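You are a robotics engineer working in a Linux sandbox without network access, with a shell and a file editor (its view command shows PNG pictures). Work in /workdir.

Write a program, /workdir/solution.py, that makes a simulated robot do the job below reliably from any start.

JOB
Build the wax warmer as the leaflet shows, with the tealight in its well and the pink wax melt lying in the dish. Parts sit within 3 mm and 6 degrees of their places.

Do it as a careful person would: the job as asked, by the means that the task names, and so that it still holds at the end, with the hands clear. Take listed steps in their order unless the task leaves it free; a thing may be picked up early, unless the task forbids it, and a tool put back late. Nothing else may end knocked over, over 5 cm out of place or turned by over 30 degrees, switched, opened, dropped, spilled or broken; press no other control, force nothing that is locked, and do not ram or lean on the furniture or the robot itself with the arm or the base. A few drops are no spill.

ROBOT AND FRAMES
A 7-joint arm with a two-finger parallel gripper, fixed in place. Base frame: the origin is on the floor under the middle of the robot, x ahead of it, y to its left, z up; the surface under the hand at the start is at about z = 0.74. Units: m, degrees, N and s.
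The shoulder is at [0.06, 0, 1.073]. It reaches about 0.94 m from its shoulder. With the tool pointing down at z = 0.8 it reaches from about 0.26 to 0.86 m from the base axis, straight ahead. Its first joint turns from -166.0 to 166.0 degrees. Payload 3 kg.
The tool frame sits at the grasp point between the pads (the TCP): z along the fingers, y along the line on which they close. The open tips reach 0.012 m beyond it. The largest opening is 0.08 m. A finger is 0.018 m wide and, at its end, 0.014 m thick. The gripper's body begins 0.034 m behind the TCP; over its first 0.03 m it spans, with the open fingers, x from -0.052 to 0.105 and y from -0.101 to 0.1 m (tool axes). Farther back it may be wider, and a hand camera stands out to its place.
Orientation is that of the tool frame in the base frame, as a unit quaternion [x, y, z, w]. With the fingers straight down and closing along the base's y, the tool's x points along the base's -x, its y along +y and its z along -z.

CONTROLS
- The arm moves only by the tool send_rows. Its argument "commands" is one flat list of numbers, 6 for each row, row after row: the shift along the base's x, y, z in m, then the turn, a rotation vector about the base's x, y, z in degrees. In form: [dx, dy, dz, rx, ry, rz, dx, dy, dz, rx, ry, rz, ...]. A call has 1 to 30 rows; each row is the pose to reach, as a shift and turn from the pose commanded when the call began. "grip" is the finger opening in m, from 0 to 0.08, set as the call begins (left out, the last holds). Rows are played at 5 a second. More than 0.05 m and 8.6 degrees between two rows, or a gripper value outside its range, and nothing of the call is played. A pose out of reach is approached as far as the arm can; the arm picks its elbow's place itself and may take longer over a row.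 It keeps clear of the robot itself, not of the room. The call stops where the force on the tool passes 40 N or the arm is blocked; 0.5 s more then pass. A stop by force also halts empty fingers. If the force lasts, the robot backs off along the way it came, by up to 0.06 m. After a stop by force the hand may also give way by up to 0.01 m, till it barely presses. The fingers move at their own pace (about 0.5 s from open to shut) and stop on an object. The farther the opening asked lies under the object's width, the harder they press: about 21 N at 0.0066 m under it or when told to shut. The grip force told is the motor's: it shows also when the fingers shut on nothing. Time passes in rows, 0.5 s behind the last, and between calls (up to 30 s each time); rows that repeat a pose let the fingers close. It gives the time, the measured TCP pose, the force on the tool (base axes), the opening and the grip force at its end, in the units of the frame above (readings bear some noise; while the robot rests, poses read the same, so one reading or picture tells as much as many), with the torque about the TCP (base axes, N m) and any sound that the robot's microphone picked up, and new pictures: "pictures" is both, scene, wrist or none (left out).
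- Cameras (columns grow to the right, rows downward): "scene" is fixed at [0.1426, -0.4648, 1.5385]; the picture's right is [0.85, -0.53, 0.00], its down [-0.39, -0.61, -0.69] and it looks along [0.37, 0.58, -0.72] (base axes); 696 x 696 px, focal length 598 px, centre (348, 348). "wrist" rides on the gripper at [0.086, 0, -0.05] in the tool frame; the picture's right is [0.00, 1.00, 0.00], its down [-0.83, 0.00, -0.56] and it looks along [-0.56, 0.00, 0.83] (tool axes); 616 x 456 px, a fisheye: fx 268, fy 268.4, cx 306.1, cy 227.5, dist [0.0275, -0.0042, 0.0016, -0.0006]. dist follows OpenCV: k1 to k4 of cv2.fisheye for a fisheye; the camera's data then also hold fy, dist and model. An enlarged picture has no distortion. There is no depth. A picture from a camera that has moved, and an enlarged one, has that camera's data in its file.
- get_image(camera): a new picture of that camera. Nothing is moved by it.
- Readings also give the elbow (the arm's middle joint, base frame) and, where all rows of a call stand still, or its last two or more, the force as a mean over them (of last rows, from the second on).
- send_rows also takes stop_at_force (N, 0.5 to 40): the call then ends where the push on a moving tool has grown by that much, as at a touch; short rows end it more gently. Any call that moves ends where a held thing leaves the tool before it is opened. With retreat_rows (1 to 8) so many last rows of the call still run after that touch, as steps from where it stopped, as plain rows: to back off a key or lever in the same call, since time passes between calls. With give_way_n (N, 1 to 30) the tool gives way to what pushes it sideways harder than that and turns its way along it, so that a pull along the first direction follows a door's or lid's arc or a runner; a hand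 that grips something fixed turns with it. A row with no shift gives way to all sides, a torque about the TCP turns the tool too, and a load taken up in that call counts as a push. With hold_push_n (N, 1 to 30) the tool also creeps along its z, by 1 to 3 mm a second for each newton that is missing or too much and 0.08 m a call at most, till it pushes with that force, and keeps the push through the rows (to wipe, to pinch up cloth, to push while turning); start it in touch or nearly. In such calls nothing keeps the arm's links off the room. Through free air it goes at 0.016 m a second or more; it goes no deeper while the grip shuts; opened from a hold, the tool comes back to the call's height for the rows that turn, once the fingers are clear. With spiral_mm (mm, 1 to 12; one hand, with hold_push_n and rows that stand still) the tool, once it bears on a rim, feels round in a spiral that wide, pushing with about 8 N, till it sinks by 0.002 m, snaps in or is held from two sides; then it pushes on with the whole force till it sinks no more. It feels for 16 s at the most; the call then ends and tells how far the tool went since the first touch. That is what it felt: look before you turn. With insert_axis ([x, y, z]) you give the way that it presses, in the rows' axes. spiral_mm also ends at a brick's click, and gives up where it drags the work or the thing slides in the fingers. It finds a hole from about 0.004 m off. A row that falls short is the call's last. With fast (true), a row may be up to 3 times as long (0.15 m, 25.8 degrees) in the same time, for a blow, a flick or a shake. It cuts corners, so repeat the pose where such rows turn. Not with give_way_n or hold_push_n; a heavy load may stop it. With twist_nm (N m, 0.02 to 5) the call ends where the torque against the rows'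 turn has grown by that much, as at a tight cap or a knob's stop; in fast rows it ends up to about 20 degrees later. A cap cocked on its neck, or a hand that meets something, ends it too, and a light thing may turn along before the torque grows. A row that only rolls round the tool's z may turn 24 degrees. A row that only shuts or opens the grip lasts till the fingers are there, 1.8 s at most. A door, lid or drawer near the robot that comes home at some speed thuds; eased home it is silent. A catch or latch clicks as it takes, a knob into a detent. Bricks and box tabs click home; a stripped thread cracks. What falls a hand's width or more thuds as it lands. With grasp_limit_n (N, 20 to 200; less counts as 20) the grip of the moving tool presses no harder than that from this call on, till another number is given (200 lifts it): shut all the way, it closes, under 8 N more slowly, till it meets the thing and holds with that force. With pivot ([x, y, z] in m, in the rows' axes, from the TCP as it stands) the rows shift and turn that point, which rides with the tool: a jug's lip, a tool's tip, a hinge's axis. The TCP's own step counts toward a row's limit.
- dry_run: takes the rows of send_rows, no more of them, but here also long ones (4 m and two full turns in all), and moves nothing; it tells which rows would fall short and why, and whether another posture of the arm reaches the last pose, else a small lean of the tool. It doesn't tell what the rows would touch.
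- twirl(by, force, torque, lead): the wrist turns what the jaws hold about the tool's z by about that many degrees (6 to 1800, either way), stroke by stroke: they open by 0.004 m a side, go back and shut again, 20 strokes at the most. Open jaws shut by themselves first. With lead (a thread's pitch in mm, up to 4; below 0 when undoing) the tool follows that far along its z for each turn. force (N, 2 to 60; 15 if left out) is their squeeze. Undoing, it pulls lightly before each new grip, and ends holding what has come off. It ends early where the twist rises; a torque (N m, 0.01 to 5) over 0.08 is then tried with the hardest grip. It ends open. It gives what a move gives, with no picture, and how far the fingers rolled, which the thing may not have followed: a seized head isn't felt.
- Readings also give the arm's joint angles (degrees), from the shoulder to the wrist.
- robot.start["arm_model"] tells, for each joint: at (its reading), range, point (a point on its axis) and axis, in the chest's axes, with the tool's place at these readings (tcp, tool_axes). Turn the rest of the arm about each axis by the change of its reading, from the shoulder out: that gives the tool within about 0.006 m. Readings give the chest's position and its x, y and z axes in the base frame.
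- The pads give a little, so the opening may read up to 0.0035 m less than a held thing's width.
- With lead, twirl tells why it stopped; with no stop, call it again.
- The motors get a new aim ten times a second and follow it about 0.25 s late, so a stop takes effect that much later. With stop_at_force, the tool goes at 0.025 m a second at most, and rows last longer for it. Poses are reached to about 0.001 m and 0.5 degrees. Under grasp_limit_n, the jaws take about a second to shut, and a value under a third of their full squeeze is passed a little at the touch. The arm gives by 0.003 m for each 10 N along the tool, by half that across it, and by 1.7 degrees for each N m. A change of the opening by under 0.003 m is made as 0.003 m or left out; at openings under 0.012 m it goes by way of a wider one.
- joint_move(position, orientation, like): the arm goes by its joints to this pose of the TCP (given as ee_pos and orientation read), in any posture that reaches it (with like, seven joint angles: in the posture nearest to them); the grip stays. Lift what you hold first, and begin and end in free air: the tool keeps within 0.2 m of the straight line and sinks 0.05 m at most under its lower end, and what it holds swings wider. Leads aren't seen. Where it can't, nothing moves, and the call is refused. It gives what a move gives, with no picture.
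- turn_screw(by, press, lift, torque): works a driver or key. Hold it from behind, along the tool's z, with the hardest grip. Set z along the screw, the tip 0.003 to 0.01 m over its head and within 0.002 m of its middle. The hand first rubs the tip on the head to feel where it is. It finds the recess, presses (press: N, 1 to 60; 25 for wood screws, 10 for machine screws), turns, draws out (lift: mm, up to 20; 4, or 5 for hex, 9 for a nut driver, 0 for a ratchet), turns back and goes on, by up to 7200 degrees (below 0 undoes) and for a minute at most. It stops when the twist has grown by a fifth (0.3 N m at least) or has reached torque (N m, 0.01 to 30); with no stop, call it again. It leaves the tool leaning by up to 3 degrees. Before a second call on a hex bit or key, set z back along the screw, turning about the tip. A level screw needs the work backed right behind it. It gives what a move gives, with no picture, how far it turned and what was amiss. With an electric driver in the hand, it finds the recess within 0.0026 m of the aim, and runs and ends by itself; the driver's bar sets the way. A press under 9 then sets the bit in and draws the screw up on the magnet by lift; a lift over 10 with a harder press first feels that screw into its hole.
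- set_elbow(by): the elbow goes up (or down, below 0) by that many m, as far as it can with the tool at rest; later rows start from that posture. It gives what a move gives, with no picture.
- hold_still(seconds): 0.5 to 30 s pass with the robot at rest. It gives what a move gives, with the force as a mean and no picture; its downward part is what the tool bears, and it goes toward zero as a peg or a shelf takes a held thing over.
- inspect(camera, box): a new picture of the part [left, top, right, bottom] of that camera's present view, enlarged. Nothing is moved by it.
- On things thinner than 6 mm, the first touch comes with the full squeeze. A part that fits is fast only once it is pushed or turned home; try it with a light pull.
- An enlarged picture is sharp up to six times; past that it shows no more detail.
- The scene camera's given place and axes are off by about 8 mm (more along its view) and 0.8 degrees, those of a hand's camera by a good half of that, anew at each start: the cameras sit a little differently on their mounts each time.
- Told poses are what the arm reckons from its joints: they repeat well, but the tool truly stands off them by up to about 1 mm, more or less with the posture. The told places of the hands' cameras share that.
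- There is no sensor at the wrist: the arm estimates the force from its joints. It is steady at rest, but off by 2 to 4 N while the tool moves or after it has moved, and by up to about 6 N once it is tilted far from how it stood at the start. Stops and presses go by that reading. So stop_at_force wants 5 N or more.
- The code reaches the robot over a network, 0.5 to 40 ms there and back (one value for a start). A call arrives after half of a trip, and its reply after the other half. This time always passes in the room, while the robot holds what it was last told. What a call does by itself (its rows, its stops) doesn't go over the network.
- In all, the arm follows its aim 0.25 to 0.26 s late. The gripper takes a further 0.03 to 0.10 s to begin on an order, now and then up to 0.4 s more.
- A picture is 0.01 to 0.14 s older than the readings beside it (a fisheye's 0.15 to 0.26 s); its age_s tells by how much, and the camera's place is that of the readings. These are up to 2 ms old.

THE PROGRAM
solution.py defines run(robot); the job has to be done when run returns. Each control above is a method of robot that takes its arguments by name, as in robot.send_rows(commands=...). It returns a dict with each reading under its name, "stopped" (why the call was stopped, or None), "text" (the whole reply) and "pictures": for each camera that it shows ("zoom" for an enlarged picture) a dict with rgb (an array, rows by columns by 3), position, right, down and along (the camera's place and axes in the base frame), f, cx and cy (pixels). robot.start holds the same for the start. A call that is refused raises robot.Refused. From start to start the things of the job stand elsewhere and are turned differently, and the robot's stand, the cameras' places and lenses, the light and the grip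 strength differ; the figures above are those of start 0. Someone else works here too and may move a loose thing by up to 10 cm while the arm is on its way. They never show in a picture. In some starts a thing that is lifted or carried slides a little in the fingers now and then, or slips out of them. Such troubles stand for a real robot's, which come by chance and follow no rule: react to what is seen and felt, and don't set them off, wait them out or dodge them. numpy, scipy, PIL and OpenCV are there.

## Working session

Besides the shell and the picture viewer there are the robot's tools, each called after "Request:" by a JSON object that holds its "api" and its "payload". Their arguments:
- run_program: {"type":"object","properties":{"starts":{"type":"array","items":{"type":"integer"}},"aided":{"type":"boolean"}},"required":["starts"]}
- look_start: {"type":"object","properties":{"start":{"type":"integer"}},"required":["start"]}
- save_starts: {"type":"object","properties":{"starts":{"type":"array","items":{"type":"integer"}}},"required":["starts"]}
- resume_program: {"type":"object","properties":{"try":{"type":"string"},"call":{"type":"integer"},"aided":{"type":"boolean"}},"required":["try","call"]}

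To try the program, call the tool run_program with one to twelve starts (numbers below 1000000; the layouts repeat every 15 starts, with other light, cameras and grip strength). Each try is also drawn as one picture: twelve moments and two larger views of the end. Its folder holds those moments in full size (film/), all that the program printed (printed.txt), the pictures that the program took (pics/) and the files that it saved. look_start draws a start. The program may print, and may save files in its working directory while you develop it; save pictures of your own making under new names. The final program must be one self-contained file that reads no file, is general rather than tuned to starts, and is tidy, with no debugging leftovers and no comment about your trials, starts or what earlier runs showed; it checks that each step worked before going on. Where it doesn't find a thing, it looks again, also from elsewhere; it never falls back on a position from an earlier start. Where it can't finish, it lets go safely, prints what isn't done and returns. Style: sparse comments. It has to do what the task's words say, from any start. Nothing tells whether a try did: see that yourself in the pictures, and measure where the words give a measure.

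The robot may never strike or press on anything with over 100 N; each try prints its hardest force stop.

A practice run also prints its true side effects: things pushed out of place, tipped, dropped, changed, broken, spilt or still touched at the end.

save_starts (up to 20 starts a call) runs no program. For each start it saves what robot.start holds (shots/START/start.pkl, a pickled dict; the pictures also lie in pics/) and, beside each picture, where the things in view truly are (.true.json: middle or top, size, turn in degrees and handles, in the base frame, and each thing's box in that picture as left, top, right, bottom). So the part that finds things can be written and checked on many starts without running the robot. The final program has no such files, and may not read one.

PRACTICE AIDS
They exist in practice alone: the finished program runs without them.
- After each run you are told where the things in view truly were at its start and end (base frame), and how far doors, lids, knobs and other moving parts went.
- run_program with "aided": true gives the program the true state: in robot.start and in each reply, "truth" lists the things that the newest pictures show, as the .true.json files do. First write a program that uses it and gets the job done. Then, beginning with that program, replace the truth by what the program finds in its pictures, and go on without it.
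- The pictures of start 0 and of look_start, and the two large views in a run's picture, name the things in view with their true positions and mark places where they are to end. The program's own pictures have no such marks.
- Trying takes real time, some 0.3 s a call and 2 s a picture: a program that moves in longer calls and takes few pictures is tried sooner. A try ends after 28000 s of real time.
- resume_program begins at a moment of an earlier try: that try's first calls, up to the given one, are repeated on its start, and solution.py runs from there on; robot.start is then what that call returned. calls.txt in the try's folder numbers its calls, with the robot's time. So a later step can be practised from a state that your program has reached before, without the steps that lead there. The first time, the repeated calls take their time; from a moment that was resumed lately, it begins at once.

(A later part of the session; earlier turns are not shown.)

```bash
cd /workdir; cat src/g_build.py
```

```text
def grip_pose(name, tilt, side=1, deep=True):
    """The tool's pose in the frame of the part that it holds."""
    if name == 'ring':
        return shift(0, side * (RING_R + RING_BORE) / 2, tip_depth(tilt) + (-0.007 if deep else 0.0012)) @ tilted(tilt)
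    if name == 'dish':
        return shift(0, side * 0.0393, DISH_H - 0.001) @ turn('x', -side * DISH_FLARE) @ tilted(tilt)
    tips = {'tealight': WELL_DEPTH + 0.002, 'post': 0.05, 'melt': 0.009}[kind(name)]
    return shift(z=tips + tip_depth(tilt)) @ tilted(tilt)


def askew(grip):
    """Whether a part is held too far across the fingers to be set in."""
    return lean_of(DOWN @ grip) > 43


class Builder(Finder):
    """Takes the parts one by one and sets them in."""

    def __init__(self, robot):
        super().__init__(robot)
        self.refused = robot.Refused
        self.table_places = np.array([np.r_[self.middle[:2], TABLE]])
        self.failed = []
        self.lost = set()

    def seats(self, name):
        """The free places for a part, by the number of their hole; the one to fill first comes first."""
        support = self.world.poses[PARTS[kind(name)].support]
        if kind(name) == 'post':
            places = apply(support, hole_places(FOOT_H - HOLE_DEPTH))
            free = sorted(set(range(3)) - set(self.holes.values()), key=lambda i: -norm(places[i, :2]))
            return {i: upright(places[i]) for i in free}
        height = {'tealight': FOOT_H - WELL_DEPTH, 'ring': FOOT_H - HOLE_DEPTH + POST_SHOULDER,
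                  'dish': RING_H - DISH_SEAT, 'melt': DISH_FLOOR}[name]
        middle = place_of(support)
        if name == 'melt':
            middle = middle + np.clip(place_of(self.world.poses['ring']) - middle, -0.0015, 0.0015) * [0.5, 0.5, 0]
        return {None: upright(middle + UP * height, yaw_of(support))}

    def seat(self, name):
        return next(iter(self.seats(name).values()))

    def spins(self, T, grip):
        """Tool poses that hold a round part at T, the first one facing as the tool now does."""
        now = azimuth(self.arm.aim[:3, 1]) - azimuth((T @ inv(grip))[:3, 1])
        return T @ spun(now + np.arange(0, 360, 10.0)) @ inv(grip)

    def shunned(self, tools):
        """A handicap for poses like those in which something has already gone wrong."""
        return sum(1.5 * ((turn_size(tools, T) < 25) & (norm(place_of(tools) - place_of(T), axis=1) < 0.03))
                   for T in self.failed)

    def free_places(self, name):
        """The roomiest places on the part of the table where things were seen to stand."""
        room = np.minimum(self.world.clearance(self.table_places, name), 0.13)
        room -= 0.1 * abs(norm(self.table_places[:, :2], axis=1) - 0.58)
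        return self.table_places[np.argsort(-room)[:6]]

    def standings(self, name, grip):
        """Tool poses that stand a part on a free place, and their costs."""
        places = [upright(p) for p in self.free_places(name)]
        tools = np.concatenate([self.spins(T, grip)[::2] for T in places])
        if name == 'ring':
            tools = np.array([at_height(T, max(T[2, 3], TABLE + FINGER_TIP + 0.003)) for T in tools])
        cost = self.cost(tools, PARTS[kind(name)].release, [name, 'table'], HOVER)
        return tools, cost + self.shunned(tools) + np.repeat(np.arange(len(places)), len(tools) // len(places)) * 0.1

    def placings(self, name, grip):
        """Tool poses that set a part in, and their costs."""
        if askew(grip):
            return self.standings(name, grip)
        part, seat = PARTS[kind(name)], self.seat(name)
        tools = seat @ spun([0, 120, 240]) @ inv(grip) if name == 'ring' else self.spins(seat, grip)
        touching = ['foot'] if kind(name) in ('tealight', 'post') else self.done
        return tools, self.cost(tools, part.release, touching, part.depth + 0.04) + self.shunned(tools)

    def grips(self, name):
        """Ways to take a part as it lies: a handicap, and tool poses that all hold it alike."""
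        T = self.world.poses[name]
        if kind(name) == 'post' and lean_of(T) > 30:
            slants = ((20, 180), (10, 180), (0, 180), (-45, 0), (-38, 0))
            for along, (tilt, way) in itertools.product((0.06, 0.07, 0.05, 0.042), slants):
                at = apply(T, UP * along) + UP * (tip_depth(tilt) - POST_R + 0.0017)
                handicap = abs(along - 0.06) * 40 + abs(tilt - 20) / 60
                yield handicap, np.array([upright(at, azimuth(T[:3, 2]) + way) @ tilted(tilt)])
            return
        sides = (1, -1) if name in ('ring', 'dish') else (1,)
        for deep, tilt, side in itertools.product((True, False)[:1 + (name == 'ring')], (0, 10, -10, 19, -20, -30, -38), sides):
            picks = self.spins(T, inv(grip_pose(name, tilt, side, deep)))
            if name == 'ring' and deep:
                picks = picks[~self.over_rails(picks)]
            if len(picks):
                yield abs(tilt) / 12 + 3 * (not deep), picks

    def over_rails(self, tools):
        """Whether fingers that reach below the ring would meet its rest."""
        poses = self.world.poses
        if 'rest' not in poses:
            return np.full(len(tools), abs(poses['ring'][2, 3] - TABLE - REST_H) < 0.004)
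        reach = PARTS['ring'].opening / 2 + 0.016
        fingers = np.vstack([box((-0.011, 0.011), (side * 0.012, side * reach), (0.004, 0.012), 0.004) for side in (-1, 1)])
        tools = inv(poses['rest']) @ tools
        p = fingers @ tools[:, :3, :3].swapaxes(1, 2) + tools[:, None, :3, 3]
        return np.any((abs(p[..., 0]) < REST_L / 2 + 0.003) & (abs(abs(p[..., 1]) - RAIL_OFFSET) < RAIL_W / 2 + 0.003)
                      & (p[..., 2] < REST_H + 0.001), axis=1)

    def plan(self, name):
        """The best pose to take a part in, with a view to setting it in afterwards."""
        arm, T, part = self.arm, self.world.poses[name], PARTS[kind(name)]
        touching = [name, 'table', self.world.parents.get(name)] + ['rest'] * (name == 'ring')
        tips = np.vstack(finger_blocks(part.opening))
        best = np.inf, None
        for handicap, picks in self.grips(name):
            if handicap >= best[0]:
                continue
            cost = handicap + self.cost(picks, part.opening, touching, HOVER) + self.shunned(picks)
            cost += np.minimum(turn_size(picks, arm.aim) / 20, 0.4)
            cost[(picks[:, 2, :3] @ tips.T).min(1) + picks[:, 2, 3] < TABLE] = np.inf
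            places = None
            for i in np.argsort(cost):
                if cost[i] >= best[0]:
                    break
                if places is None or name == 'ring':
                    places, costs = self.placings(name, inv(picks[i]) @ T)
                total = cost[i] + np.min(costs + abs(arm.posture(places)[3] - arm.posture(picks[i])[3]) / 150)
                best = min(best, (total, picks[i]), key=lambda option: option[0])
        if best[1] is None:
            raise Hemmed(f'the {kind(name)} cannot be reached')
        return best[1]

    def approach(self, name):
        """Brings the open fingers just over a part, looking on the way whether it is still there."""
        arm, world, part = self.arm, self.world, PARTS[kind(name)]
        unclear = None
        for _ in range(8):
            thing = 'holder' if world.parents.get(name) == 'holder' else name
            self.travel(shift(z=HOVER) @ self.plan(name))
            if not self.measure(thing) and (unclear is None or gap(unclear, world.poses[name]) > 0.002):
                self.find(thing)
                unclear = world.poses[name]
                continue
            pick, T = self.plan(name), world.poses[name]
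            if gap(shift(z=HOVER) @ pick, arm.aim) > 0.02 or turn_size(pick, arm.aim) > 5:
                continue
            above = top_of(name, T) + 0.008 + world.hang(pick, part.opening)
            arm.move(at_height(pick, above))
            seen = self.measure(thing)
            if gap(world.poses[name], T) < 0.004 and (seen or unclear is not None and gap(unclear, T) < 0.002):
                pick = pose((middle_of(name, world.poses[name]) - middle_of(name, T)) * [1, 1, 0]) @ pick
                arm.move(at_height(pick, above))
                return pick
            unclear = None if seen else T
        raise Trouble(f'the {kind(name)} would not stay in one place')

    def pick(self, name):
        arm, world, part = self.arm, self.world, PARTS[kind(name)]
        arm.open(part.opening)
        pick = self.approach(name)
        if arm.feel(pick) > 0.002:
            raise Missed(f'the fingers met something on the way to the {kind(name)}', pick)
        arm.shut()
        if not part.widths[0] < arm.opening < part.widths[1]:
            raise Missed(f'the fingers did not close on the {kind(name)}', pick)
        self.grip = inv(pick) @ world.poses[name]
        world.held = name, self.grip
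        world.forget(name)
        arm.least_width = part.widths[0] * 0.7
        arm.rise(0.025, 0.04)

    def best_placing(self, name, loyalty):
        tools, cost = self.placings(name, self.world.held[1])
        if np.isinf(cost.min()):
            raise Trouble(f'the place for the {kind(name)} cannot be reached')
        turning = abs(self.arm.posture(tools)[3] - self.arm.roll) / 150
        return tools[np.argmin(cost + turning + np.minimum(turn_size(tools, self.arm.aim) / 20, 1) * loyalty)]

    def line_up(self, name):
        """Brings the load just over its place, measuring both on the way; gives the pose to lower it to."""
        arm, part = self.arm, PARTS[kind(name)]
        high, low = shift(z=part.depth + 0.03), shift(z=part.depth + 0.008)
        goal, trusted = self.best_placing(name, 0), False
        for _ in range(6):
            self.travel(high @ goal)
            if not self.measure(part.support) and not trusted:
                self.find(part.support)
                trusted = True
            if not self.measure_load():
                raise Missed(f'it is not clear how the {kind(name)} lies in the fingers', goal)
            goal = self.best_placing(name, 2)
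            if gap(high @ goal, arm.aim) > 0.02 or turn_size(goal, arm.aim) > 8:
                continue
            arm.move(high @ goal, 0.05)
            if arm.feel(low @ goal) > 0.003:
                continue
            arm.rest()
            self.measure(part.support)
            self.measure_load()
            if kind(name) == 'post':
                self.measure_post_end(self.seat(name))
            goal = self.best_placing(name, 100)
            if gap(low @ goal, arm.aim) < 0.004:
                return goal
        raise Missed(f'the {kind(name)} could not be lined up', goal)

    def lower(self, name, goal):
        """Sets the load in. It creeps through the mouth of its place, since at speed the arm strays sideways."""
        arm, part = self.arm, PARTS[kind(name)]

        def short():
            return arm.tool[2, 3] - goal[2, 3]
        arm.move(shift(z=part.depth + 0.004) @ goal, 0.05)
        if part.support == 'foot':
            arm.feel(shift(z=part.depth - 0.005) @ goal, speed=0.003)
        if short() < part.depth - 0.002 or part.support != 'foot':
            arm.feel(shift(z=0.001 if name == 'melt' else -0.003) @ goal, speed=0.012)
        if short() > min(0.004, part.depth / 2):
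            if kind(name) == 'post':
                arm.feel(shift(z=-0.003) @ goal, 12, 0.006)
            elif part.support == 'foot':
                arm.rest(3, hold_push_n=8, spiral_mm=3, insert_axis=[0, 0, -1])
        if short() > min(0.006, part.depth * 0.7):
            if kind(name) == 'post' and abs(short() - part.depth) < 0.003:
                self.grip = inv(arm.tool) @ at_height(arm.tool @ self.world.held[1], TABLE + FOOT_H)
            raise Missed(f'the {kind(name)} did not go in', goal)
        if name == 'ring' and self.measure_load() and lean_of(arm.tool @ self.world.held[1]) > 3:
            raise Missed('the ring hangs on a pin', goal)

    def let_go(self):
        arm, world = self.arm, self.world
        name, grip = world.held
        T = arm.tool @ grip
        arm.open(PARTS[kind(name)].release)
        world.held = None
        world.put(name, T)
        arm.move(at_height(arm.aim, top_of(name, T) + 0.045), 0.08)

    def put_down(self):
        """Stands the load on a free place of the table, or lays it there if the arm cannot stand it."""
        arm, world = self.arm, self.world
        name = world.held[0]
        tools, cost = self.standings(name, world.held[1])
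        goal = tools[cost.argmin()]
        if np.isinf(cost.min()):
            place = self.free_places(name)[0]
            goal = upright(place, azimuth(place)) @ DOWN
            goal = shift(z=world.hang(goal, arm.opening)) @ goal
        self.travel(shift(z=0.04) @ goal)
        if self.measure_load() and np.isfinite(cost.min()):
            tools, cost = self.standings(name, world.held[1])
            cost += turn_size(tools, goal) / 5 + norm(place_of(tools) - place_of(goal), axis=1) * 100
            goal = tools[cost.argmin()] if np.isfinite(cost.min()) else goal
            self.travel(shift(z=0.03) @ goal)
        arm.feel(shift(z=0.005) @ goal)
        arm.feel(shift(z=-0.006) @ goal, speed=0.006)
        self.lost.add(name)
        self.let_go()

    def push_clear(self, name):
        """Pushes a part with the shut fingers towards a free place."""
        arm, world, T = self.arm, self.world, self.world.poses[name]
        middle, body, free = middle_of(name, T), body_of(name, T), self.free_places(name)
        lying = kind(name) == 'post' and lean_of(T) > 30
        ways = heading(azimuth(T[:3, 2]) + np.arange(0, 360, 90 if lying else 45))
        holds = np.concatenate([shift(z=tip_depth(t)) @ spun(np.arange(0, 360, 20)) @ tilted(t) for t in (0, -25)])
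        best = np.inf, None, None
        for way, aside, length in itertools.product(ways, (0, -0.008, 0.008, -0.032, 0.032), (0.018, 0.04, 0.07)):
            if abs(aside) > ((body - middle) @ np.cross(UP, way)).max() + 0.003:
                continue
            swept = body + np.linspace(0.3, 1, 4)[:, None, None] * way * length
            if world.clearance(swept, name).min() < min(world.clearance(body, name).min(), 0.002) - 0.002:
                continue
            start = middle + way * (((body - middle) @ way).min() - 0.02) + np.cross(UP, way) * aside
            tools = pose([*start[:2], max(body[:, 2].min(), TABLE) + 0.003]) @ holds
            stroke = way * (length + 0.008)
            cost = np.max([self.cost(pose(stroke * t) @ tools, 0, [name, 'table'], HOVER) for t in (0, 0.5, 1)], 0)
            cost += self.shunned(tools) + 100 * norm((free - middle - way * length)[:, :2], axis=1).min() + 50 * abs(aside)
            best = min(best, (cost.min(), tools[cost.argmin()], stroke), key=lambda option: option[0])
        _, tool, stroke = best
        if tool is None:
            raise Trouble(f'the {kind(name)} cannot be pushed clear')
        self.failed.append(tool)
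        arm.shut()
        self.travel(shift(z=HOVER) @ tool)
        if arm.feel(tool) < 0.002:
            arm.feel(pose(stroke) @ tool)
            world.put(name, pose(place_of(arm.aim) - place_of(tool) - unit(stroke) * 0.008) @ T)
            arm.move(pose(-unit(stroke) * 0.004) @ arm.aim)

    def sits_right(self, name):
        """Whether a part is known to be in one of its places; if so it counts as set in."""
        T = self.world.poses[name]
        for hole, seat in self.seats(name).items():
            off = middle_of(name, T) - middle_of(name, seat)
            if norm(off[:2]) < 0.0024 and -0.004 < off[2] < 0.0025 and lean_of(T) < (2.5 if name == 'ring' else 4):
                self.world.attach(name, seat, 'foot')
                self.done.append(name)
                if hole is not None:
                    self.holes[name] = hole
                return True
        return False

    def confirm(self, name):
        """Looks whether a part that was let go is in its place, from two more sides if in doubt."""
        part = PARTS[kind(name)]
        self.measure(part.support)
        seat = self.seat(name)
        view = self.eyes.close_up(body_of(name, seat))
        model = {'post': lambda eye: post_edges(eye, HOLE_DEPTH), 'tealight': lambda eye: tealight_edges(eye, sunk=True),
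                 'ring': lambda eye: ring_edges(eye, holes=False)}.get(kind(name), part.edges)
        free = [0.003, 0.003, 0.003, 3, 3, 0.01]
        spread = {'post': [0.0005, 0.0005, 0.004, 1, 1, 0.01], 'ring': free, 'dish': free}.get(kind(name), LEVEL)
        fit = Fit(view, model, seat, spread, 0.004, tolerance=part.tolerance)
        if fit.good(0.6) and fit.evenness > 0.6:
            self.world.put(name, fit.T)
            if self.sits_right(name):
                return
        self.find(name)
        self.measure(part.support)
        if not self.sits_right(name):
            raise Trouble(f'the {kind(name)} does not sit right')

    def install(self, name):
        world = self.world
        if not world.held:
            if name in self.lost or name not in world.poses:
                self.find(name)
                self.lost.discard(name)
            if self.sits_right(name):
                return
            self.pick(name)
        if askew(world.held[1]):
            self.put_down()
            return
        self.lower(name, self.line_up(name))
        self.let_go()
        if name == 'melt':
            self.confirm(self.done.pop())
        self.confirm(name)

    def recover(self, name, trouble):
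        """Gets the hand clear after a step went wrong, and marks what has to be looked for again."""
        arm, world = self.arm, self.world
        if isinstance(trouble, Missed):
            self.failed.append(trouble.tool)
        if isinstance(trouble, Dropped):
            T = arm.tool @ world.held[1]
            world.held = None
            world.put(name, upright([T[0, 3], T[1, 3], TABLE]))
        if not world.held:
            self.lost.add(name)
            if isinstance(trouble, Hemmed):
                self.push_clear(name)
            else:
                arm.open(max(arm.opening + 0.004, PARTS[kind(name)].release))
        arm.rise(0.04, 0.05)

    def build(self):
        self.take_stock(self.calibrate(), ['holder', 'tealight', 'ring', 'dish', 'melt'])
        places = [np.r_[T[:2, 3], TABLE] for name, T in self.world.poses.items() if kind(name) != 'post']
        self.table_places = np.array([(a + b + c) / 3 for a, b, c in itertools.combinations_with_replacement(places, 3)])
        tries = dict.fromkeys(ORDER, 0)
        while len(self.done) < len(ORDER):
            name = ORDER[len(self.done)]
            tries[name] += 1
            try:
                if self.world.held and tries[name] % 4 == 0:
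                    self.put_down()
                self.install(name)
            except (Trouble, self.refused) as trouble:
                if tries[name] >= 12:
                    raise
                with suppress(Trouble, self.refused):
                    self.recover(name, trouble)

    def withdraw(self):
        """Sets down what is still held and takes the hand clear."""
        arm = self.arm
        with suppress(Trouble, self.refused):
            if self.world.held and arm.least_width:
                arm.rise(0.04, 0.05)
                self.put_down()
        with suppress(Trouble, self.refused):
            if arm.least_width:
                arm.feel(at_height(arm.aim, TABLE))
                self.let_go()
            arm.rise(0.08)


def run(robot):
    builder = Builder(robot)
    try:
        builder.build()
    except Exception as trouble:
        print(f'Stopped: {trouble}. Not set in: {", ".join(ORDER[len(builder.done):])}.')
    builder.withdraw()
```

```bash
cd /workdir; cat src/f_job.py
```

```text
ORDER = ['tealight', 'post1', 'post2', 'post3', 'ring', 'dish', 'melt']

# edges, edge tolerance, opening to take it, opening to let go, widths when held, what carries it, how deep it goes in
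Part = namedtuple('Part', 'edges tolerance opening release widths support depth')
PARTS = {
    'tealight': Part(tealight_edges, 0.0005, 0.06, 0.048, (0.032, 0.041), 'foot', WELL_DEPTH),
    'post': Part(post_edges, 0.0007, 0.034, 0.03, (0.008, 0.015), 'foot', HOLE_DEPTH),
    'ring': Part(ring_edges, 0.0005, 0.044, 0.038, (0.02, 0.031), 'foot', POST_H - POST_SHOULDER),
    'dish': Part(dish_edges, 0.0005, 0.024, 0.016, (0.002, 0.012), 'ring', DISH_SEAT),
    'melt': Part(melt_edges, 0.0015, 0.056, 0.037, (0.027, 0.037), 'dish', DISH_H - DISH_FLOOR),
}
LEVEL = np.array([0.01, 0.01, 0.0002, 0.1, 0.1, 6.0])
HOVER = 0.08


def settled(name, T):
    """A measured pose, made exact where the part is plainly lying flat."""
    middle = middle_of(name, T)
    if lean_of(T) < (15 if name == 'melt' else 4):
        T = upright(middle - UP * half_height(name), yaw_of(T))
    elif kind(name) == 'post' and abs(lean_of(T) - 90) < 5:
        T = upright(middle, azimuth(T[:3, 2])) @ turn('y', 90) @ shift(z=-POST_H / 2)
    else:
        return T
    lowest = body_of(name, T)[:, 2].min()
    for level in (TABLE, TABLE + REST_H)[:1 + (name == 'ring')]:
        if abs(lowest - level) < 0.004:
            return shift(z=level - lowest) @ T
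    return T


class Mover:
    """Takes the hand about among the things."""

    def __init__(self, robot):
        self.arm = Arm(robot)
        self.world = World()

    def cost(self, tools, opening, touching=(), rise=0.0):
        cost = self.arm.strain(tools) + self.arm.strain(shift(z=rise) @ tools) / 2
        usable = np.isfinite(cost)
        if usable.any():
            room = self.world.room(tools[usable], opening, touching, load=False)
            cost[usable] += np.where(room > 0.001, 5 * (1 - ramp(room, 0.002, 0.03)) ** 2, np.inf)
        return cost

    def travel(self, goal):
        """Goes up, over and down, drawing back towards the robot where the way is tight."""
        arm, start = self.arm, self.arm.aim
        hang = max(self.world.hang(T, arm.opening) for T in (start, goal))
        floor = max(self.world.tallest(start, goal) + 0.02 + hang, min(start[2, 3], goal[2, 3]))
        ends = self.world.room(np.array([at_height(T, max(floor, T[2, 3])) for T in (start, goal)]), arm.opening)
        wanted = min(0.018, ends.min() - 0.002)

        def drawn_back(T, by):
            out = (place_of(T) - arm.shoulder) * [1, 1, 0]
            return pose(-unit(out) * np.clip(norm(out) - 0.34, 0, by)) @ T
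        best = -np.inf, None
        for up, first, last in sorted(itertools.product((0, 0.05, 0.12), (0, 0.06, 0.15), (0, 0.06, 0.15)), key=sum):
            a, b = (at_height(T, max(floor + up, T[2, 3])) for T in (start, goal))
            stops = [start, a, drawn_back(a, first), drawn_back(b, last), b, goal]
            legs = [arm.line(*pair) for pair in zip(stops, stops[1:])]
            path = np.concatenate(legs)
            room = self.world.room(np.concatenate(legs[1:4]), arm.opening).min()
            room -= 0.002 * np.sum(np.isinf(arm.strain(path)))
            best = max(best, (room, path), key=lambda option: option[0])
            if room >= wanted:
                break
        if best[0] < min(wanted, 0.0):
            raise Trouble('there is no clear way')
        if not arm.follow(best[1], 0.15 if self.world.held else 0.22):
            raise Blocked(arm.reading['stopped'])

    def look_at(self, point, distance=0.11, roll=None):
        """Holds the hand over a point, with its last joint near the given angle or near where it is."""
        arm = self.arm
        tilts = np.repeat([0, -12, 12, -25, 25], 24)
        tools = np.concatenate([pose(point) @ spun(np.arange(0, 360, 15)) @ tilted(t) @ shift(z=-distance)
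                                for t in tilts[::24]])
        rolls = arm.posture(tools)[3]
        cost = self.cost(tools, arm.opening) + abs(tilts) / 20
        cost += abs(rolls - arm.roll) / 90 if roll is None else abs(rolls - roll) / 10
        if np.isinf(cost.min()):
            raise Trouble('there is no place to look from')
        self.travel(tools[cost.argmin()])


class Finder(Mover):
    """Keeps track of where the things are."""

    def __init__(self, robot):
        super().__init__(robot)
        self.eyes = Eyes(robot, self.arm)
        self.done = []
        self.holes = {}
        self.grip = None
        scene = View(robot.start['pictures']['scene'])
        self.middle = scene.eye + scene.T[:3, 2] * (TABLE - scene.eye[2]) / scene.T[2, 2]

    def survey(self, radius=0.45):
        """Views of the table from three places and from the fixed camera."""
        world, arm = self.world, self.arm
        scene = self.eyes.scene()
        if world.leaflet is None:
            score, leaflet = find_leaflet(scene)
            world.leaflet = leaflet if score > 0.5 else None
        angles = azimuth(self.middle) + np.array([-28, 0, 28])
        views = []
        for angle in angles if azimuth(place_of(arm.aim)) < angles[1] else angles[::-1]:
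            self.travel(upright(heading(angle) * radius + UP * 1.03, angle) @ DOWN)
            views.append(self.eyes.wide())
        self.eyes.table_colour = views[1].table_colour
        return views + [scene]

    def without_lookalikes(self, view, name):
        world = self.world
        bodies = [] if world.leaflet is None else leaflet_face(world.leaflet)
        if kind(name) == 'post':
            bodies += [body_of(n, T) for n, T in world.poses.items() if kind(n) == 'post' and n != name]
        if world.held:
            bodies.append(body_of(world.held[0], self.arm.tool @ world.held[1]))
        return view.without(bodies, 0.003 + 0.008 * view.pixel_size(self.middle) / 0.002)

    def sightings(self, views, name):
        """Places where the views show a thing, those that most of them agree on first."""
        z = TABLE + (REST_H if name == 'ring' else 0)
        found = [(score, T, view) for view in views
                 for score, T in search(self.without_lookalikes(view, name), name, self.middle, 0.62, z)
                 if 0.25 < norm(T[:2, 3]) < 1.0]
        places = []
        while found:
            votes = [sum(s for s, other, _ in found if gap(T, other) < 0.04) for _, T, _ in found]
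            agreed = [f for f, vote in zip(found, votes) if vote > max(votes) - 1e-6]
            places.append(min(agreed, key=lambda f: norm(place_of(f[1]) - f[2].eye))[1])
            found = [f for f in found if gap(f[1], places[-1]) > 0.04]
        return places

    def take_stock(self, views, names):
        score, leaflet = max(map(find_leaflet, views[:-1]), key=lambda s: s[0])
        if score > 0.6:
            self.world.leaflet = leaflet
        for name in names:
            for T in self.sightings(views, name)[:1]:
                self.note(name, T)

    def note(self, name, T):
        """Takes down a thing's pose, keeping count of which hole or slot is which."""
        world = self.world
        period = {'holder': 180, 'foot': 120, 'ring': 120}.get(name)
        if period and name in world.poses:
            T = T @ turn('z', period * round(wrap(yaw_of(world.poses[name]) - yaw_of(T)) / period))
        new = name not in world.poses
        if name in self.done and gap(T, world.poses[name]) > 0.005:
            world.put('foot', pose((place_of(T) - place_of(world.poses[name])) * [1, 1, 0]) @ world.poses['foot'])
        world.put(name, T)
        if name == 'holder' and new:
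            for i, slot in enumerate(slot_places()):
                world.attach(f'post{i + 1}', T @ pose(slot), 'holder')

    def note_rest(self, view):
        poses = self.world.poses
        rest = find_rest(view, poses['ring'])
        if rest is not None and ('rest' not in poses or gap(rest, poses['rest']) > 0.008
                                 or abs(wrap(yaw_of(rest) - yaw_of(poses['rest']), 180)) > 8):
            poses['rest'] = rest

    def unblocked(self, view, name):
        """The view without the load and the taller things, which may hide part of this one."""
        world = self.world
        T = world.poses[name]
        hidden = [body_of(n, P) for n, P in world.poses.items()
                  if n != name and top_of(n, P) > middle_of(name, T)[2] + 0.004
                  and not (name == 'foot' and n in self.holes) and not (name == 'melt' and n == 'dish')
                  and not (name == 'tealight' and n == 'foot')]
        if world.held:
            hidden.append(body_of(world.held[0], self.arm.tool @ world.held[1]))
        return view.without(hidden, 0.002)

    def fit(self, name, view, guess, reach=0.005):
        if name == 'foot':
            return Fit(view, lambda eye: foot_edges(eye, not self.done, self.holes.values()), guess, LEVEL, reach)
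        if name == 'holder':
            return Fit(view, holder_edges, guess, LEVEL, reach, tolerance=0.001)
        part, frame = PARTS[kind(name)], pose(middle_of(name, guess))
        if name == 'ring':
            spread = LEVEL + [0, 0, 0.003, 1, 1, -5.99]
            rough = Fit(view, lambda eye: ring_edges(eye, holes=False), guess, spread, reach, frame)
            if name in self.done:
                return rough
            turned = find_ring_holes(view, rough.T, np.arange(-60, 60, 1.0))
            return Fit(view, ring_edges, turned, spread + [0, 0, 0, 0, 0, 6], 0.002)
        return Fit(view, part.edges, guess, LEVEL + [0, 0, 0.001 * (name == 'dish'), 0, 0, 0], reach, frame, part.tolerance)

    def measure(self, name):
        """Measures a thing from where the hand is, also if it has been moved; tells whether it was found."""
        last = self.world.poses[name]
        needed = {'holder': 0.82, 'tealight': 0.66, 'melt': 0.7}.get(name, 0.6)

        def close_look(guess):
            view = self.unblocked(self.eyes.close_up(body_of(name, guess), 0.011), name)
            fit = best_fit(lambda T: self.fit(name, view, T), guess)
            if fit.good(needed):
                self.note(name, fit.T)
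                if name == 'ring' and abs(fit.T[2, 3] - TABLE - REST_H) < 0.004:
                    self.note_rest(view)
            return fit.good(needed)
        if close_look(last):
            return True
        if lean_of(last) > 5 or kind(name) == 'post':
            return False
        wide = self.unblocked(self.eyes.wide(), name)
        for _, guess in search(wide, name, place_of(last), 0.14, last[2, 3]):
            if name == 'foot':
                guess = find_foot_holes(wide, guess, bool(self.holes))[1]
            if close_look(self.fit(name, wide, guess, 0.008).T):
                return True
        return False

    def examine(self, name, guess):
        """Measures a part from two sides, however it lies; tells whether it was found."""
        part, middle, views = PARTS[kind(name)], middle_of(name, guess), []
        for first in (True, False):
            roll = self.arm.roll
            self.look_at(middle, 0.14, None if first else roll - 110 * np.sign(roll - np.mean(self.arm.roll_range)))
            views.append(self.without_lookalikes(self.eyes.wide(), name))
        if kind(name) == 'post' and self.find_in_socket(name, views):
            return True
        seen = [[middle_of(name, T) for _, T in search(view, name, middle, 0.12, guess[2, 3])] for view in views]
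        middles = [p for p, miss in (crossing(views, pair) for pair in itertools.product(*seen))
                   if miss < 0.012 and TABLE - 0.015 < p[2] < TABLE + 0.15]
        guesses = [guess]
        for p in middles:
            if kind(name) == 'post':
                guesses += [T for T in post_directions(views, p) if lean_of(T) < 140]
            else:
                leans = [np.eye(4)] + [turn('z', a) @ turn('y', 20) for a in range(0, 360, 90)]
                guesses += [pose(p) @ lean @ shift(z=-half_height(name)) for lean in leans]
        model = (lambda eye: ring_edges(eye, holes=False)) if name == 'ring' else part.edges
        share, T = max((joint_fit(views, model, T, half_height(name), part.tolerance) for T in guesses), key=lambda f: f[0])
        T = settled(name, T)
        if share < 0.55 or body_of(name, T)[:, 2].min() < TABLE - 0.004:
            return False
        self.world.forget(name)
        self.note(name, T)
        return True

    def find_in_socket(self, name, views):
        """Whether the views show a post in a slot of the holder or a hole of the foot that was empty."""
        world = self.world
        taken = [place_of(T) for n, T in world.poses.items() if kind(n) == 'post' and n != name]
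        sockets = [('foot', p, HOLE_DEPTH) for p in hole_places(FOOT_H - HOLE_DEPTH)]
        sockets += [('holder', p, HOLDER_DEPTH) for p in slot_places() if 'holder' in world.poses]
        for parent, place, depth in sockets:
            T = world.poses[parent] @ pose(place)
            mouth = apply(T, [UP * depth])
            if all(norm(p - place_of(T)) > 0.01 for p in taken) and min(standing_posts(v, mouth) for v in views) > 0.5:
                world.attach(name, T, parent)
                return True
        return False

    def find(self, name):
        """Goes and measures a thing, looking again from elsewhere if need be."""
        world = self.world
        places = [world.poses[name]] if name in world.poses else []
        for radius in (0.45, 0.53, 0.38, None):
            for T in places:
                if name in ('foot', 'holder') or name in self.done:
                    before = world.poses.get(name, T)
                    self.note(name, at_height(T, before[2, 3]))
                    self.look_at(np.r_[T[:2, 3], top_of(name, before)], 0.13)
                    if self.measure(name):
                        return
                    self.note(name, before)
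                elif self.examine(name, T):
                    return
            if radius:
                places = self.sightings(self.survey(radius), name)[:3]
        raise Trouble(f'the {kind(name)} was not found')

    def calibrate(self):
        """Measures the foot from all sides, which shows how the hand camera really sits."""
        spread = [0.01, 0.01, 0.005, 0.5, 0.5, 6]
        for radius in (0.45, 0.53, 0.38):
            views, fits = self.survey(radius), []
            self.take_stock(views, ['foot', 'holder'])
            if 'foot' not in self.world.poses:
                continue
            for roll in (70, -10, -90, -170):
                self.look_at(place_of(self.world.poses['foot']) + UP * FOOT_H, 0.11, roll)
                wide = self.unblocked(self.eyes.wide(), 'foot')
                last = fits[-1].T if fits else self.world.poses['foot']
                places = [last] + [T for _, T in search(wide, 'foot', place_of(last), 0.14, last[2, 3])]
                fit = max((Fit(wide, foot_edges, find_foot_holes(wide, T)[1], spread, 0.006) for T in places),
                          key=lambda f: f.count)
                view = self.unblocked(self.eyes.close_up(body_of('foot', fit.T)), 'foot')
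                fit = Fit(view, foot_edges, fit.T, spread)
                if fit.good(0.6, 60):
                    fits = [f for f in fits if gap(f.T, fit.T) < 0.02] + [fit]
                    self.note('foot', upright(np.r_[fit.T[:2, 3], TABLE], yaw_of(fit.T)))
            if len(fits) >= 3:
                far = [Fit(view, foot_edges, fits[-1].T, spread, 0.008) for view in views[:-1]]
                foot, slack = self.eyes.calibrate([f for f in far if f.good(0.6, 60)] + fits)
                self.note('foot', foot)
                if slack < 0.002:
                    for view in views[:-1]:
                        self.eyes.correct(view)
                    return views
        raise Trouble('the foot could not be measured')

    def measure_load(self):
        """Measures how the load lies in the fingers; it may have slid down or swung about the pads."""
        name, grip, view = self.world.held[0], self.grip, self.eyes.wide()
        part, tool = PARTS[kind(name)], self.arm.tool
        frame = pad_frame(tool)
        loose = name in ('ring', 'dish')
        spread = [0.002, 0.001, 0.003, 3, 5, 2] if loose else [0.0005, 0.0003, 0.003, 1, 3, 1]

        def fit(T):
            return Fit(view, part.edges, T, spread, 0.003, frame, part.tolerance)
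        best = fit(tool @ grip)
        if best.evenness < (0.7 if loose else 0.9):
            rolls = np.arange(-24, 25, 4) if loose else [0]
            swings = [0] if name == 'melt' else np.arange(-40, 41, 4 if loose else 2)
            ranges = [[0], [0], np.arange(-0.004, 0.0241, 0.002 if loose else 0.001), rolls, swings, [0]]
            other = max(map(fit, scan(view, part.edges, tool @ grip, frame, ranges)), key=lambda f: f.evenness)
            if other.evenness > best.evenness + 0.1 and other.good(0.6):
                best, self.grip = other, inv(tool) @ other.T
        if best.good(0.5):
            slight = gap(best.T, tool @ self.grip) < 0.002 and turn_size(best.T, tool @ self.grip) < 3.5
            self.world.held = name, self.grip if slight and not loose else inv(tool) @ best.T
        return best.good(0.5)

    def measure_post_end(self, seat):
        """Looks closely at the end of the held post and the hole below it, and corrects both."""
        world, tool = self.world, self.arm.tool
        name, grip = world.held
        T, hole = tool @ grip, seat @ shift(z=HOLE_DEPTH)
        height = (tool @ self.grip)[2, 3]
        if abs(T[2, 3] - height) < 0.002:
            T = at_height(T, height)
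        view = self.eyes.close_up(np.vstack([apply(P, circle(POST_R, 0)) for P in (T, hole, T @ shift(z=0.02))]))
        end = Fit(view, post_edges, T, [0.0003, 0.0003, 1e-6, 1, 3, 0.01], 0.003, pad_frame(tool), 0.0003)
        mouth = Fit(view.without([body_of(name, end.T)], 0.0005), lambda eye: [rim(HOLE_R, 0, 'dim', 96)], hole,
                    [0.001, 0.001, 1e-6, 0.01, 0.01, 0.01], 0.002, tolerance=0.0003)
        if end.good(0.8):
            world.held = name, inv(tool) @ end.T
        if mouth.good(0.8, 40):
            world.put('foot', pose(place_of(mouth.T) - place_of(hole)) @ world.poses['foot'])
```

```bash
cd /workdir; cat src/d_arm.py src/e_eyes.py
```

```text
class Trouble(Exception):
    """A step did not work; it may be tried again."""


class Dropped(Trouble):
    """The load left the fingers."""


class Blocked(Trouble):
    """The arm was stopped on its way."""


class Hemmed(Trouble):
    """There is no room to take a part where it lies."""


class Missed(Trouble):
    """Taking or setting down did not work in this pose of the tool."""

    def __init__(self, message, tool):
        super().__init__(message)
        self.tool = tool


DOWN = pose(R=np.diag([-1.0, 1.0, -1.0]))


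def tilted(tilt):
    """The tool pointing down; a positive tilt lowers the camera's side."""
    return turn('y', -tilt) @ DOWN


def tip_depth(tilt):
    return FINGER_TIP * np.cos(np.radians(tilt)) + 0.009 * abs(np.sin(np.radians(tilt)))


def pad_frame(tool):
    """The middle of the pads, turned about their closing line so that z points down."""
    return tool @ shift(z=0.004) @ turn('y', np.degrees(np.arctan2(-tool[2, 0], -tool[2, 2])))


def spun(angles):
    return np.array([turn('z', a) for a in angles])


def turn_size(A, B):
    return np.degrees(np.arccos(np.clip((np.sum(A[..., :3, :3] * B[..., :3, :3], (-2, -1)) - 1) / 2, -1, 1)))


class Arm:
    def __init__(self, robot):
        self.robot = robot
        self.note(robot.start)
        self.aim = self.tool
        self.least_width = None
        model = robot.start['arm_model']
        points, axes = np.array(model['point']), np.array(model['axis'])
        self.shoulder = np.array(robot.start['chest position']) + points[0]
        self.upper, self.fore = norm(points[3] - points[0]), norm(points[4] - points[3])
        self.crook = np.arccos(unit(points[4] - points[3]) @ unit(axes[4]))
        to_tool = np.array(model['tcp']) - points[4]
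        self.drop = to_tool @ model['tool_axes'][2]
        self.offset = np.sqrt(to_tool @ to_tool - self.drop ** 2)
        self.roll_range = model['range'][6]

    def note(self, reading):
        self.reading = reading
        self.tool = pose(reading['ee_pos'], Rotation.from_quat(reading['orientation']).as_matrix())
        self.opening = reading['grip_width']

    @property
    def roll(self):
        return float(self.posture(self.aim)[3])

    def posture(self, tools):
        """With the elbow up: how stretched the arm is, and about the angles of its last three joints."""
        z = tools[..., :3, 2]
        knuckle = place_of(tools) - z * self.drop
        outward = unit((knuckle - self.shoulder) * [1, 1, 0])
        forearm = outward
        for _ in range(5):
            back = -unit(forearm - z * np.sum(forearm * z, -1, keepdims=True))
            span = knuckle + back * self.offset - self.shoulder
            length = norm(span, axis=-1, keepdims=True)
            along = span / length
            below = unit(along * along[..., 2:] - UP)
            cosine = (length ** 2 + self.fore ** 2 - self.upper ** 2) / (2 * length * self.fore)
            angle = np.arccos(np.clip(cosine, -1, 1)) + self.crook
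            forearm = along * np.cos(angle) + below * np.sin(angle)
        bend = unit(z - forearm * np.sum(forearm * z, -1, keepdims=True))
        swivel = np.degrees(np.arccos(np.clip(np.sum(bend * (below * np.cos(angle) - along * np.sin(angle)), -1), -1, 1)))
        flex = np.degrees(np.arccos(np.clip(np.sum(forearm * z, -1), -1, 1)))
        x = tools[..., :3, 0]
        roll = np.degrees(np.arctan2(np.sum(np.cross(back, x) * z, -1), np.sum(back * x, -1)))
        middle = np.mean(self.roll_range)
        return length[..., 0] / (self.upper + self.fore), swivel, flex, middle + wrap(roll - middle)

    def strain(self, tools):
        """How awkward these poses are for the arm; infinite where it cannot take them."""
        stretch, swivel, flex, roll = self.posture(tools)
        spare = np.minimum(roll - self.roll_range[0], self.roll_range[1] - roll)
        cost = (6 * ramp(stretch, 0.955, 0.993) ** 2 + 3 * (1 - ramp(spare, 8, 35)) + abs(roll) / 200
                + 3 * (1 - ramp(flex, 5, 18)) + 3 * ramp(swivel, 50, 130))
        return np.where((stretch < 0.993) & (stretch > 0.4) & (spare > 8) & (swivel < 130), cost, np.inf)

    def line(self, start, goal):
        """Closely spaced poses to the goal, turning the way that the last joint allows."""
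        swings = [rotation_between(-UP, T[:3, 2]) for T in (start, goal)]
        yaws = [azimuth(-s.inv().apply(T[:3, 0])) for s, T in zip(swings, (start, goal))]
        rolls = self.posture(np.array([start, goal]))[3]
        swept = wrap(azimuth(place_of(goal) - self.shoulder) - azimuth(place_of(start) - self.shoulder))
        expected = swept - (rolls[1] - rolls[0])
        spin = wrap(yaws[1] - yaws[0])
        if abs(spin) > 25:
            spin = expected + wrap(spin - expected)
        a, b = (s.as_rotvec() for s in swings)
        n = int(np.ceil(max(gap(start, goal) / 0.01, (abs(spin) + np.degrees(norm(b - a))) / 4, 1)))
        t = np.arange(1, n + 1)[:, None] / n
        poses = np.tile(np.eye(4), (n, 1, 1))
        poses[:, :3, 3] = place_of(start) + t * (place_of(goal) - place_of(start))
        poses[:, :3, :3] = (Rotation.from_rotvec(a + t * (b - a))
                            * Rotation.from_euler('z', yaws[0] + t * spin, degrees=True)).as_matrix() @ DOWN[:3, :3]
        return poses

    def send(self, poses, **options):
        """Plays these poses as rows; tells whether the call ran to its end."""
        start, poses = self.aim, np.asarray(poses)
        turns = Rotation.from_matrix(poses[:, :3, :3] @ start[:3, :3].T).as_rotvec(degrees=True)
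        rows = np.c_[place_of(poses) - place_of(start), turns]
        self.note(self.robot.send_rows(commands=[round(float(v), 6) for v in rows.ravel()], **options))
        stopped = self.reading['stopped']
        self.aim = poses[-1]
        way = place_of(self.aim) - place_of(start)
        if stopped and "row's line" in stopped and turn_size(start, self.aim) < 1:
            along = unit(way) * ((place_of(self.tool) - place_of(start)) @ unit(way))
            self.aim = pose(place_of(start) + along, start[:3, :3])
        elif stopped or 'hold_push_n' in options or gap(self.tool, self.aim) > 0.004:
            self.aim = self.tool
        if self.least_width is not None and self.opening < self.least_width:
            self.least_width = None
            raise Dropped('it slipped out of the fingers')
        return not stopped

    def follow(self, path, speed=0.2, **options):
        """Goes along closely spaced poses, starting and ending gently."""
        path = np.concatenate([self.aim[None], path])
        moves = norm(np.diff(place_of(path), axis=0), axis=1) / (speed / 5)
        turns = turn_size(path[1:], path[:-1]) / min(8.0, 50 * speed)
        done = np.r_[0, np.cumsum(np.maximum(np.maximum(moves, turns), 1e-6))]
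        n = int(np.ceil(done[-1])) + (2 if done[-1] > 1.5 else 0)
        pace = np.minimum(1, np.minimum(np.arange(1, n + 1), np.arange(n, 0, -1)) / 2.0)
        rows = []
        for mark in np.cumsum(pace) / pace.sum() * done[-1]:
            i = min(np.searchsorted(done, mark), len(done) - 1)
            part = (mark - done[i - 1]) / (done[i] - done[i - 1])
            step = inv(path[i - 1]) @ path[i]
            turned = Rotation.from_matrix(step[:3, :3]).as_rotvec(degrees=True)
            rows.append(path[i - 1] @ nudge(np.r_[place_of(step), turned] * part))
        if 'stop_at_force' not in options:
            rows += rows[-1:] * 2
        while rows:
            swept = np.cumsum(turn_size(np.array(rows), np.array([self.aim] + rows[:-1])))
            count = min(30, max(1, int(np.searchsorted(swept, 120))))
            if not self.send(rows[:count], **options):
                return False
            rows = rows[count:]
        return True

    def move(self, goal, speed=0.1, **options):
        if not self.follow(self.line(self.aim, goal), speed, **options):
            raise Blocked(self.reading['stopped'])

    def feel(self, goal, force=7.0, speed=0.05):
        """Goes slowly towards the goal, up to a touch; tells how far short it ended."""
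        self.follow(self.line(self.aim, goal), speed, stop_at_force=force)
        return gap(goal, self.aim)

    def rise(self, height, speed=0.1):
        self.move(shift(z=height) @ self.aim, speed)

    def rest(self, rows=2, **options):
        self.send([self.aim] * rows, **options)

    def open(self, opening):
        self.least_width = None
        self.rest(2, grip=float(np.clip(opening, 0, 0.08)))

    def shut(self):
        self.rest(4, grip=0.0)


HAND = np.vstack([
    box((-0.03, 0.03), (-0.101, 0.101), (-0.05, -0.036), 0.01),
    box((-0.032, 0.032), (-0.104, 0.104), (-0.125, -0.06), 0.03),
    box((-0.052, -0.035), (-0.03, 0.03), (-0.1, -0.045), 0.015),
    apply(shift(0.0935, 0, -0.0605) @ turn('y', -34), box((-0.016, 0.016), (-0.016, 0.016), (-0.014, 0.014), 0.011)),
    np.linspace([0.08, 0, -0.075], [0.045, 0, -0.11], 4),
    solid([(0.05, -0.13), (0.06, -0.17), (0.09, -0.2), (0.09, -0.27)], 12),
])


class World:
    """Where things stand, and how much room they leave the hand."""

    def __init__(self):
        self.poses, self.parents = {}, {}
        self.leaflet = None
        self.held = None

    def put(self, name, T):
        if name in self.poses:
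            change = T @ inv(self.poses[name])
            for child in [c for c, parent in self.parents.items() if parent == name]:
                self.poses[child] = change @ self.poses[child]
        self.poses[name] = T

    def attach(self, name, T, parent):
        self.poses[name], self.parents[name] = T, parent

    def forget(self, name):
        self.poses.pop(name, None)
        self.parents.pop(name, None)

    def columns(self):
        """Upright cylinders that enclose the things: name, x, y, radius, top."""
        for name, T in self.poses.items():
            if name == 'rest':
                yield name, T[0, 3], T[1, 3], 0.07, TABLE + REST_H
            elif name == 'holder':
                for p in apply(T, np.linspace([-0.054, 0, 0], [0.054, 0, 0], 5)):
                    yield name, p[0], p[1], 0.028, TABLE + HOLDER_SIZE[2]
            elif kind(name) == 'post' and lean_of(T) > 8:
                for p in apply(T, np.linspace(0.005, POST_H - 0.005, 8)[:, None] * UP):
                    yield name, p[0], p[1], POST_R + 0.001, p[2] + POST_R
            else:
                body = body_of(name, T)
                middle = body.mean(0)
                yield name, middle[0], middle[1], norm((body - middle)[:, :2], axis=1).max(), body[:, 2].max()

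    def clearance(self, points, ignoring=None):
        """How far these places are from the nearest thing, seen from above."""
        columns = np.array([column[1:4] for column in self.columns() if column[0] != ignoring])
        apart = (norm(points[..., None, :2] - columns[:, :2], axis=-1) - columns[:, 2]).min(-1)
        if self.leaflet is not None:
            p = apply(inv(self.leaflet), points)
            apart = np.minimum(apart, np.maximum(-p[..., 1], abs(p[..., 0]) - LEAFLET_W / 2))
        return apart

    def tallest(self, start, goal):
        """The highest top near the way between two poses."""
        way = np.linspace(start[:2, 3], goal[:2, 3], 20)
        return max([top for _, x, y, radius, top in self.columns() if norm(way - [x, y], axis=1).min() < radius + 0.15],
                   default=TABLE + FOOT_H)

    def hang(self, tool, opening):
        """How far the hand and its load reach below the grasp point."""
        load = [body_of(*self.held)] if self.held else []
        return -float((np.vstack([HAND] + finger_blocks(opening) + load) @ tool[2, :3]).min())

    def room(self, tools, opening, touching=(), load=True):
        """Least distance from the hand to anything; fingers and load may meet the things named in touching."""
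        near = finger_blocks(opening, 0.009)
        if self.held and load:
            near.append(body_of(*self.held))
        local = np.vstack([HAND] + near).astype(np.float32)
        tools = np.asarray(tools, np.float32)
        points = local @ tools[:, :3, :3].swapaxes(1, 2) + tools[:, None, :3, 3]

        def checked(name):
            return points[:, :len(HAND)] if name in touching else points
        room = checked('table')[..., 2].min(1) - TABLE
        low, high = points.min((0, 1)), points.max((0, 1))
        for name, x, y, radius, top in self.columns():
            if max(low[0] - x, x - high[0], low[1] - y, y - high[1]) - radius < 0.05 and low[2] - top < 0.05:
                p = checked(name)
                beside = np.hypot(p[..., 0] - x, p[..., 1] - y) - radius
                room = np.minimum(room, np.maximum(beside, p[..., 2] - top).min(1))
        if self.leaflet is not None:
            p = apply(inv(self.leaflet).astype(np.float32), points)
            c, s, _ = heading(LEAFLET_LEAN)
            outside = np.max([p[..., 2] * c - p[..., 1] * s, abs(p[..., 0]) - LEAFLET_W / 2,
                              p[..., 1] - LEAFLET_DEPTH, p[..., 2] - LEAFLET_L * s], 0)
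            room = np.minimum(room, outside.min(1) - 0.004)
        return np.minimum(room, 0.05)


class Eyes:
    """The cameras, with the correction of the hand camera's mount."""

    def __init__(self, robot, arm):
        self.robot, self.arm = robot, arm
        self.lens = View(robot.start['pictures']['wrist'])
        self.told_mount = inv(arm.tool) @ self.lens.told
        self.mount = np.eye(4)
        self.offset = np.zeros(3)
        self.margin = 0.004
        self.table_colour = None

    def view(self, picture):
        view = View(picture, self.table_colour)
        view.tool = self.arm.tool
        self.correct(view)
        return view.without_hand(view.tool, self.arm.opening, self.margin)

    def correct(self, view):
        view.T = pose(-self.offset) @ view.told @ self.mount

    def wide(self):
        return self.view(self.robot.get_image(camera='wrist')['pictures']['wrist'])

    def scene(self):
        return View(self.robot.get_image(camera='scene')['pictures']['scene'])

    def close_up(self, points, margin=0.008):
        camera = self.arm.tool @ self.told_mount @ self.mount
        pixels = self.lens.project(points, camera)
        border = margin * self.lens.focal[0] / norm(np.mean(points, 0) - place_of(camera))
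        middle = (pixels.min(0) + pixels.max(0)) / 2
        half = np.maximum(np.ptp(pixels, axis=0) / 2 + border, 55)
        low, high = np.maximum(middle - half, 0), np.minimum(middle + half, self.lens.size)
        corner = np.maximum(abs(low - self.lens.centre), abs(high - self.lens.centre))
        if np.any(high - low < 50) or norm(corner) > 0.95 * self.lens.focal[0]:
            return self.wide()
        reply = self.robot.inspect(camera='wrist', box=[int(v) for v in np.r_[low, high]])
        return self.view(reply['pictures']['zoom'])

    def calibrate(self, fits):
        """Finds the mount under which several views of the foot agree; gives the foot's pose."""
        tools = np.array([fit.view.tool for fit in fits])
        terms = np.vstack([np.c_[T[:3, :3], np.eye(3, 2)] for T in tools])
        levers = np.array([place_of(fit.view.told) for fit in fits]) - place_of(tools)
        self.offset[:2] = np.linalg.lstsq(terms, levers.ravel(), rcond=None)[0][3:]
        foot = upright(np.r_[fits[-1].T[:2, 3], TABLE], yaw_of(fits[-1].T))
        spread = np.r_[[0.004] * 3, [0.6] * 3, 0.02, 0.02, 0.0005, 5.0, np.tile([0.0004] * 3 + [0.08] * 3, len(fits))]

        def unpack(u):
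            x = u * spread
            return nudge(x[:6]), foot @ upright(x[6:9], x[9]), x[10:].reshape(-1, 6)

        def errors(u):
            mount, T, slack = unpack(u)
            out = [u]
            for fit, s in zip(fits, slack):
                same = T @ turn('z', 120 * round(wrap(yaw_of(fit.T) - yaw_of(T)) / 120))
                error = fit.misfit(same @ nudge(s), pose(-self.offset) @ fit.view.told @ mount)[fit.inliers]
                out.append(error / (0.4 * np.sqrt(len(error) / 30)))
            return np.concatenate(out)
        result = least_squares(errors, np.zeros(len(spread)))
        self.mount, foot, slack = unpack(result.x)
        self.margin = 0.0012
        return foot, float(abs(slack[:, :3]).max())
```

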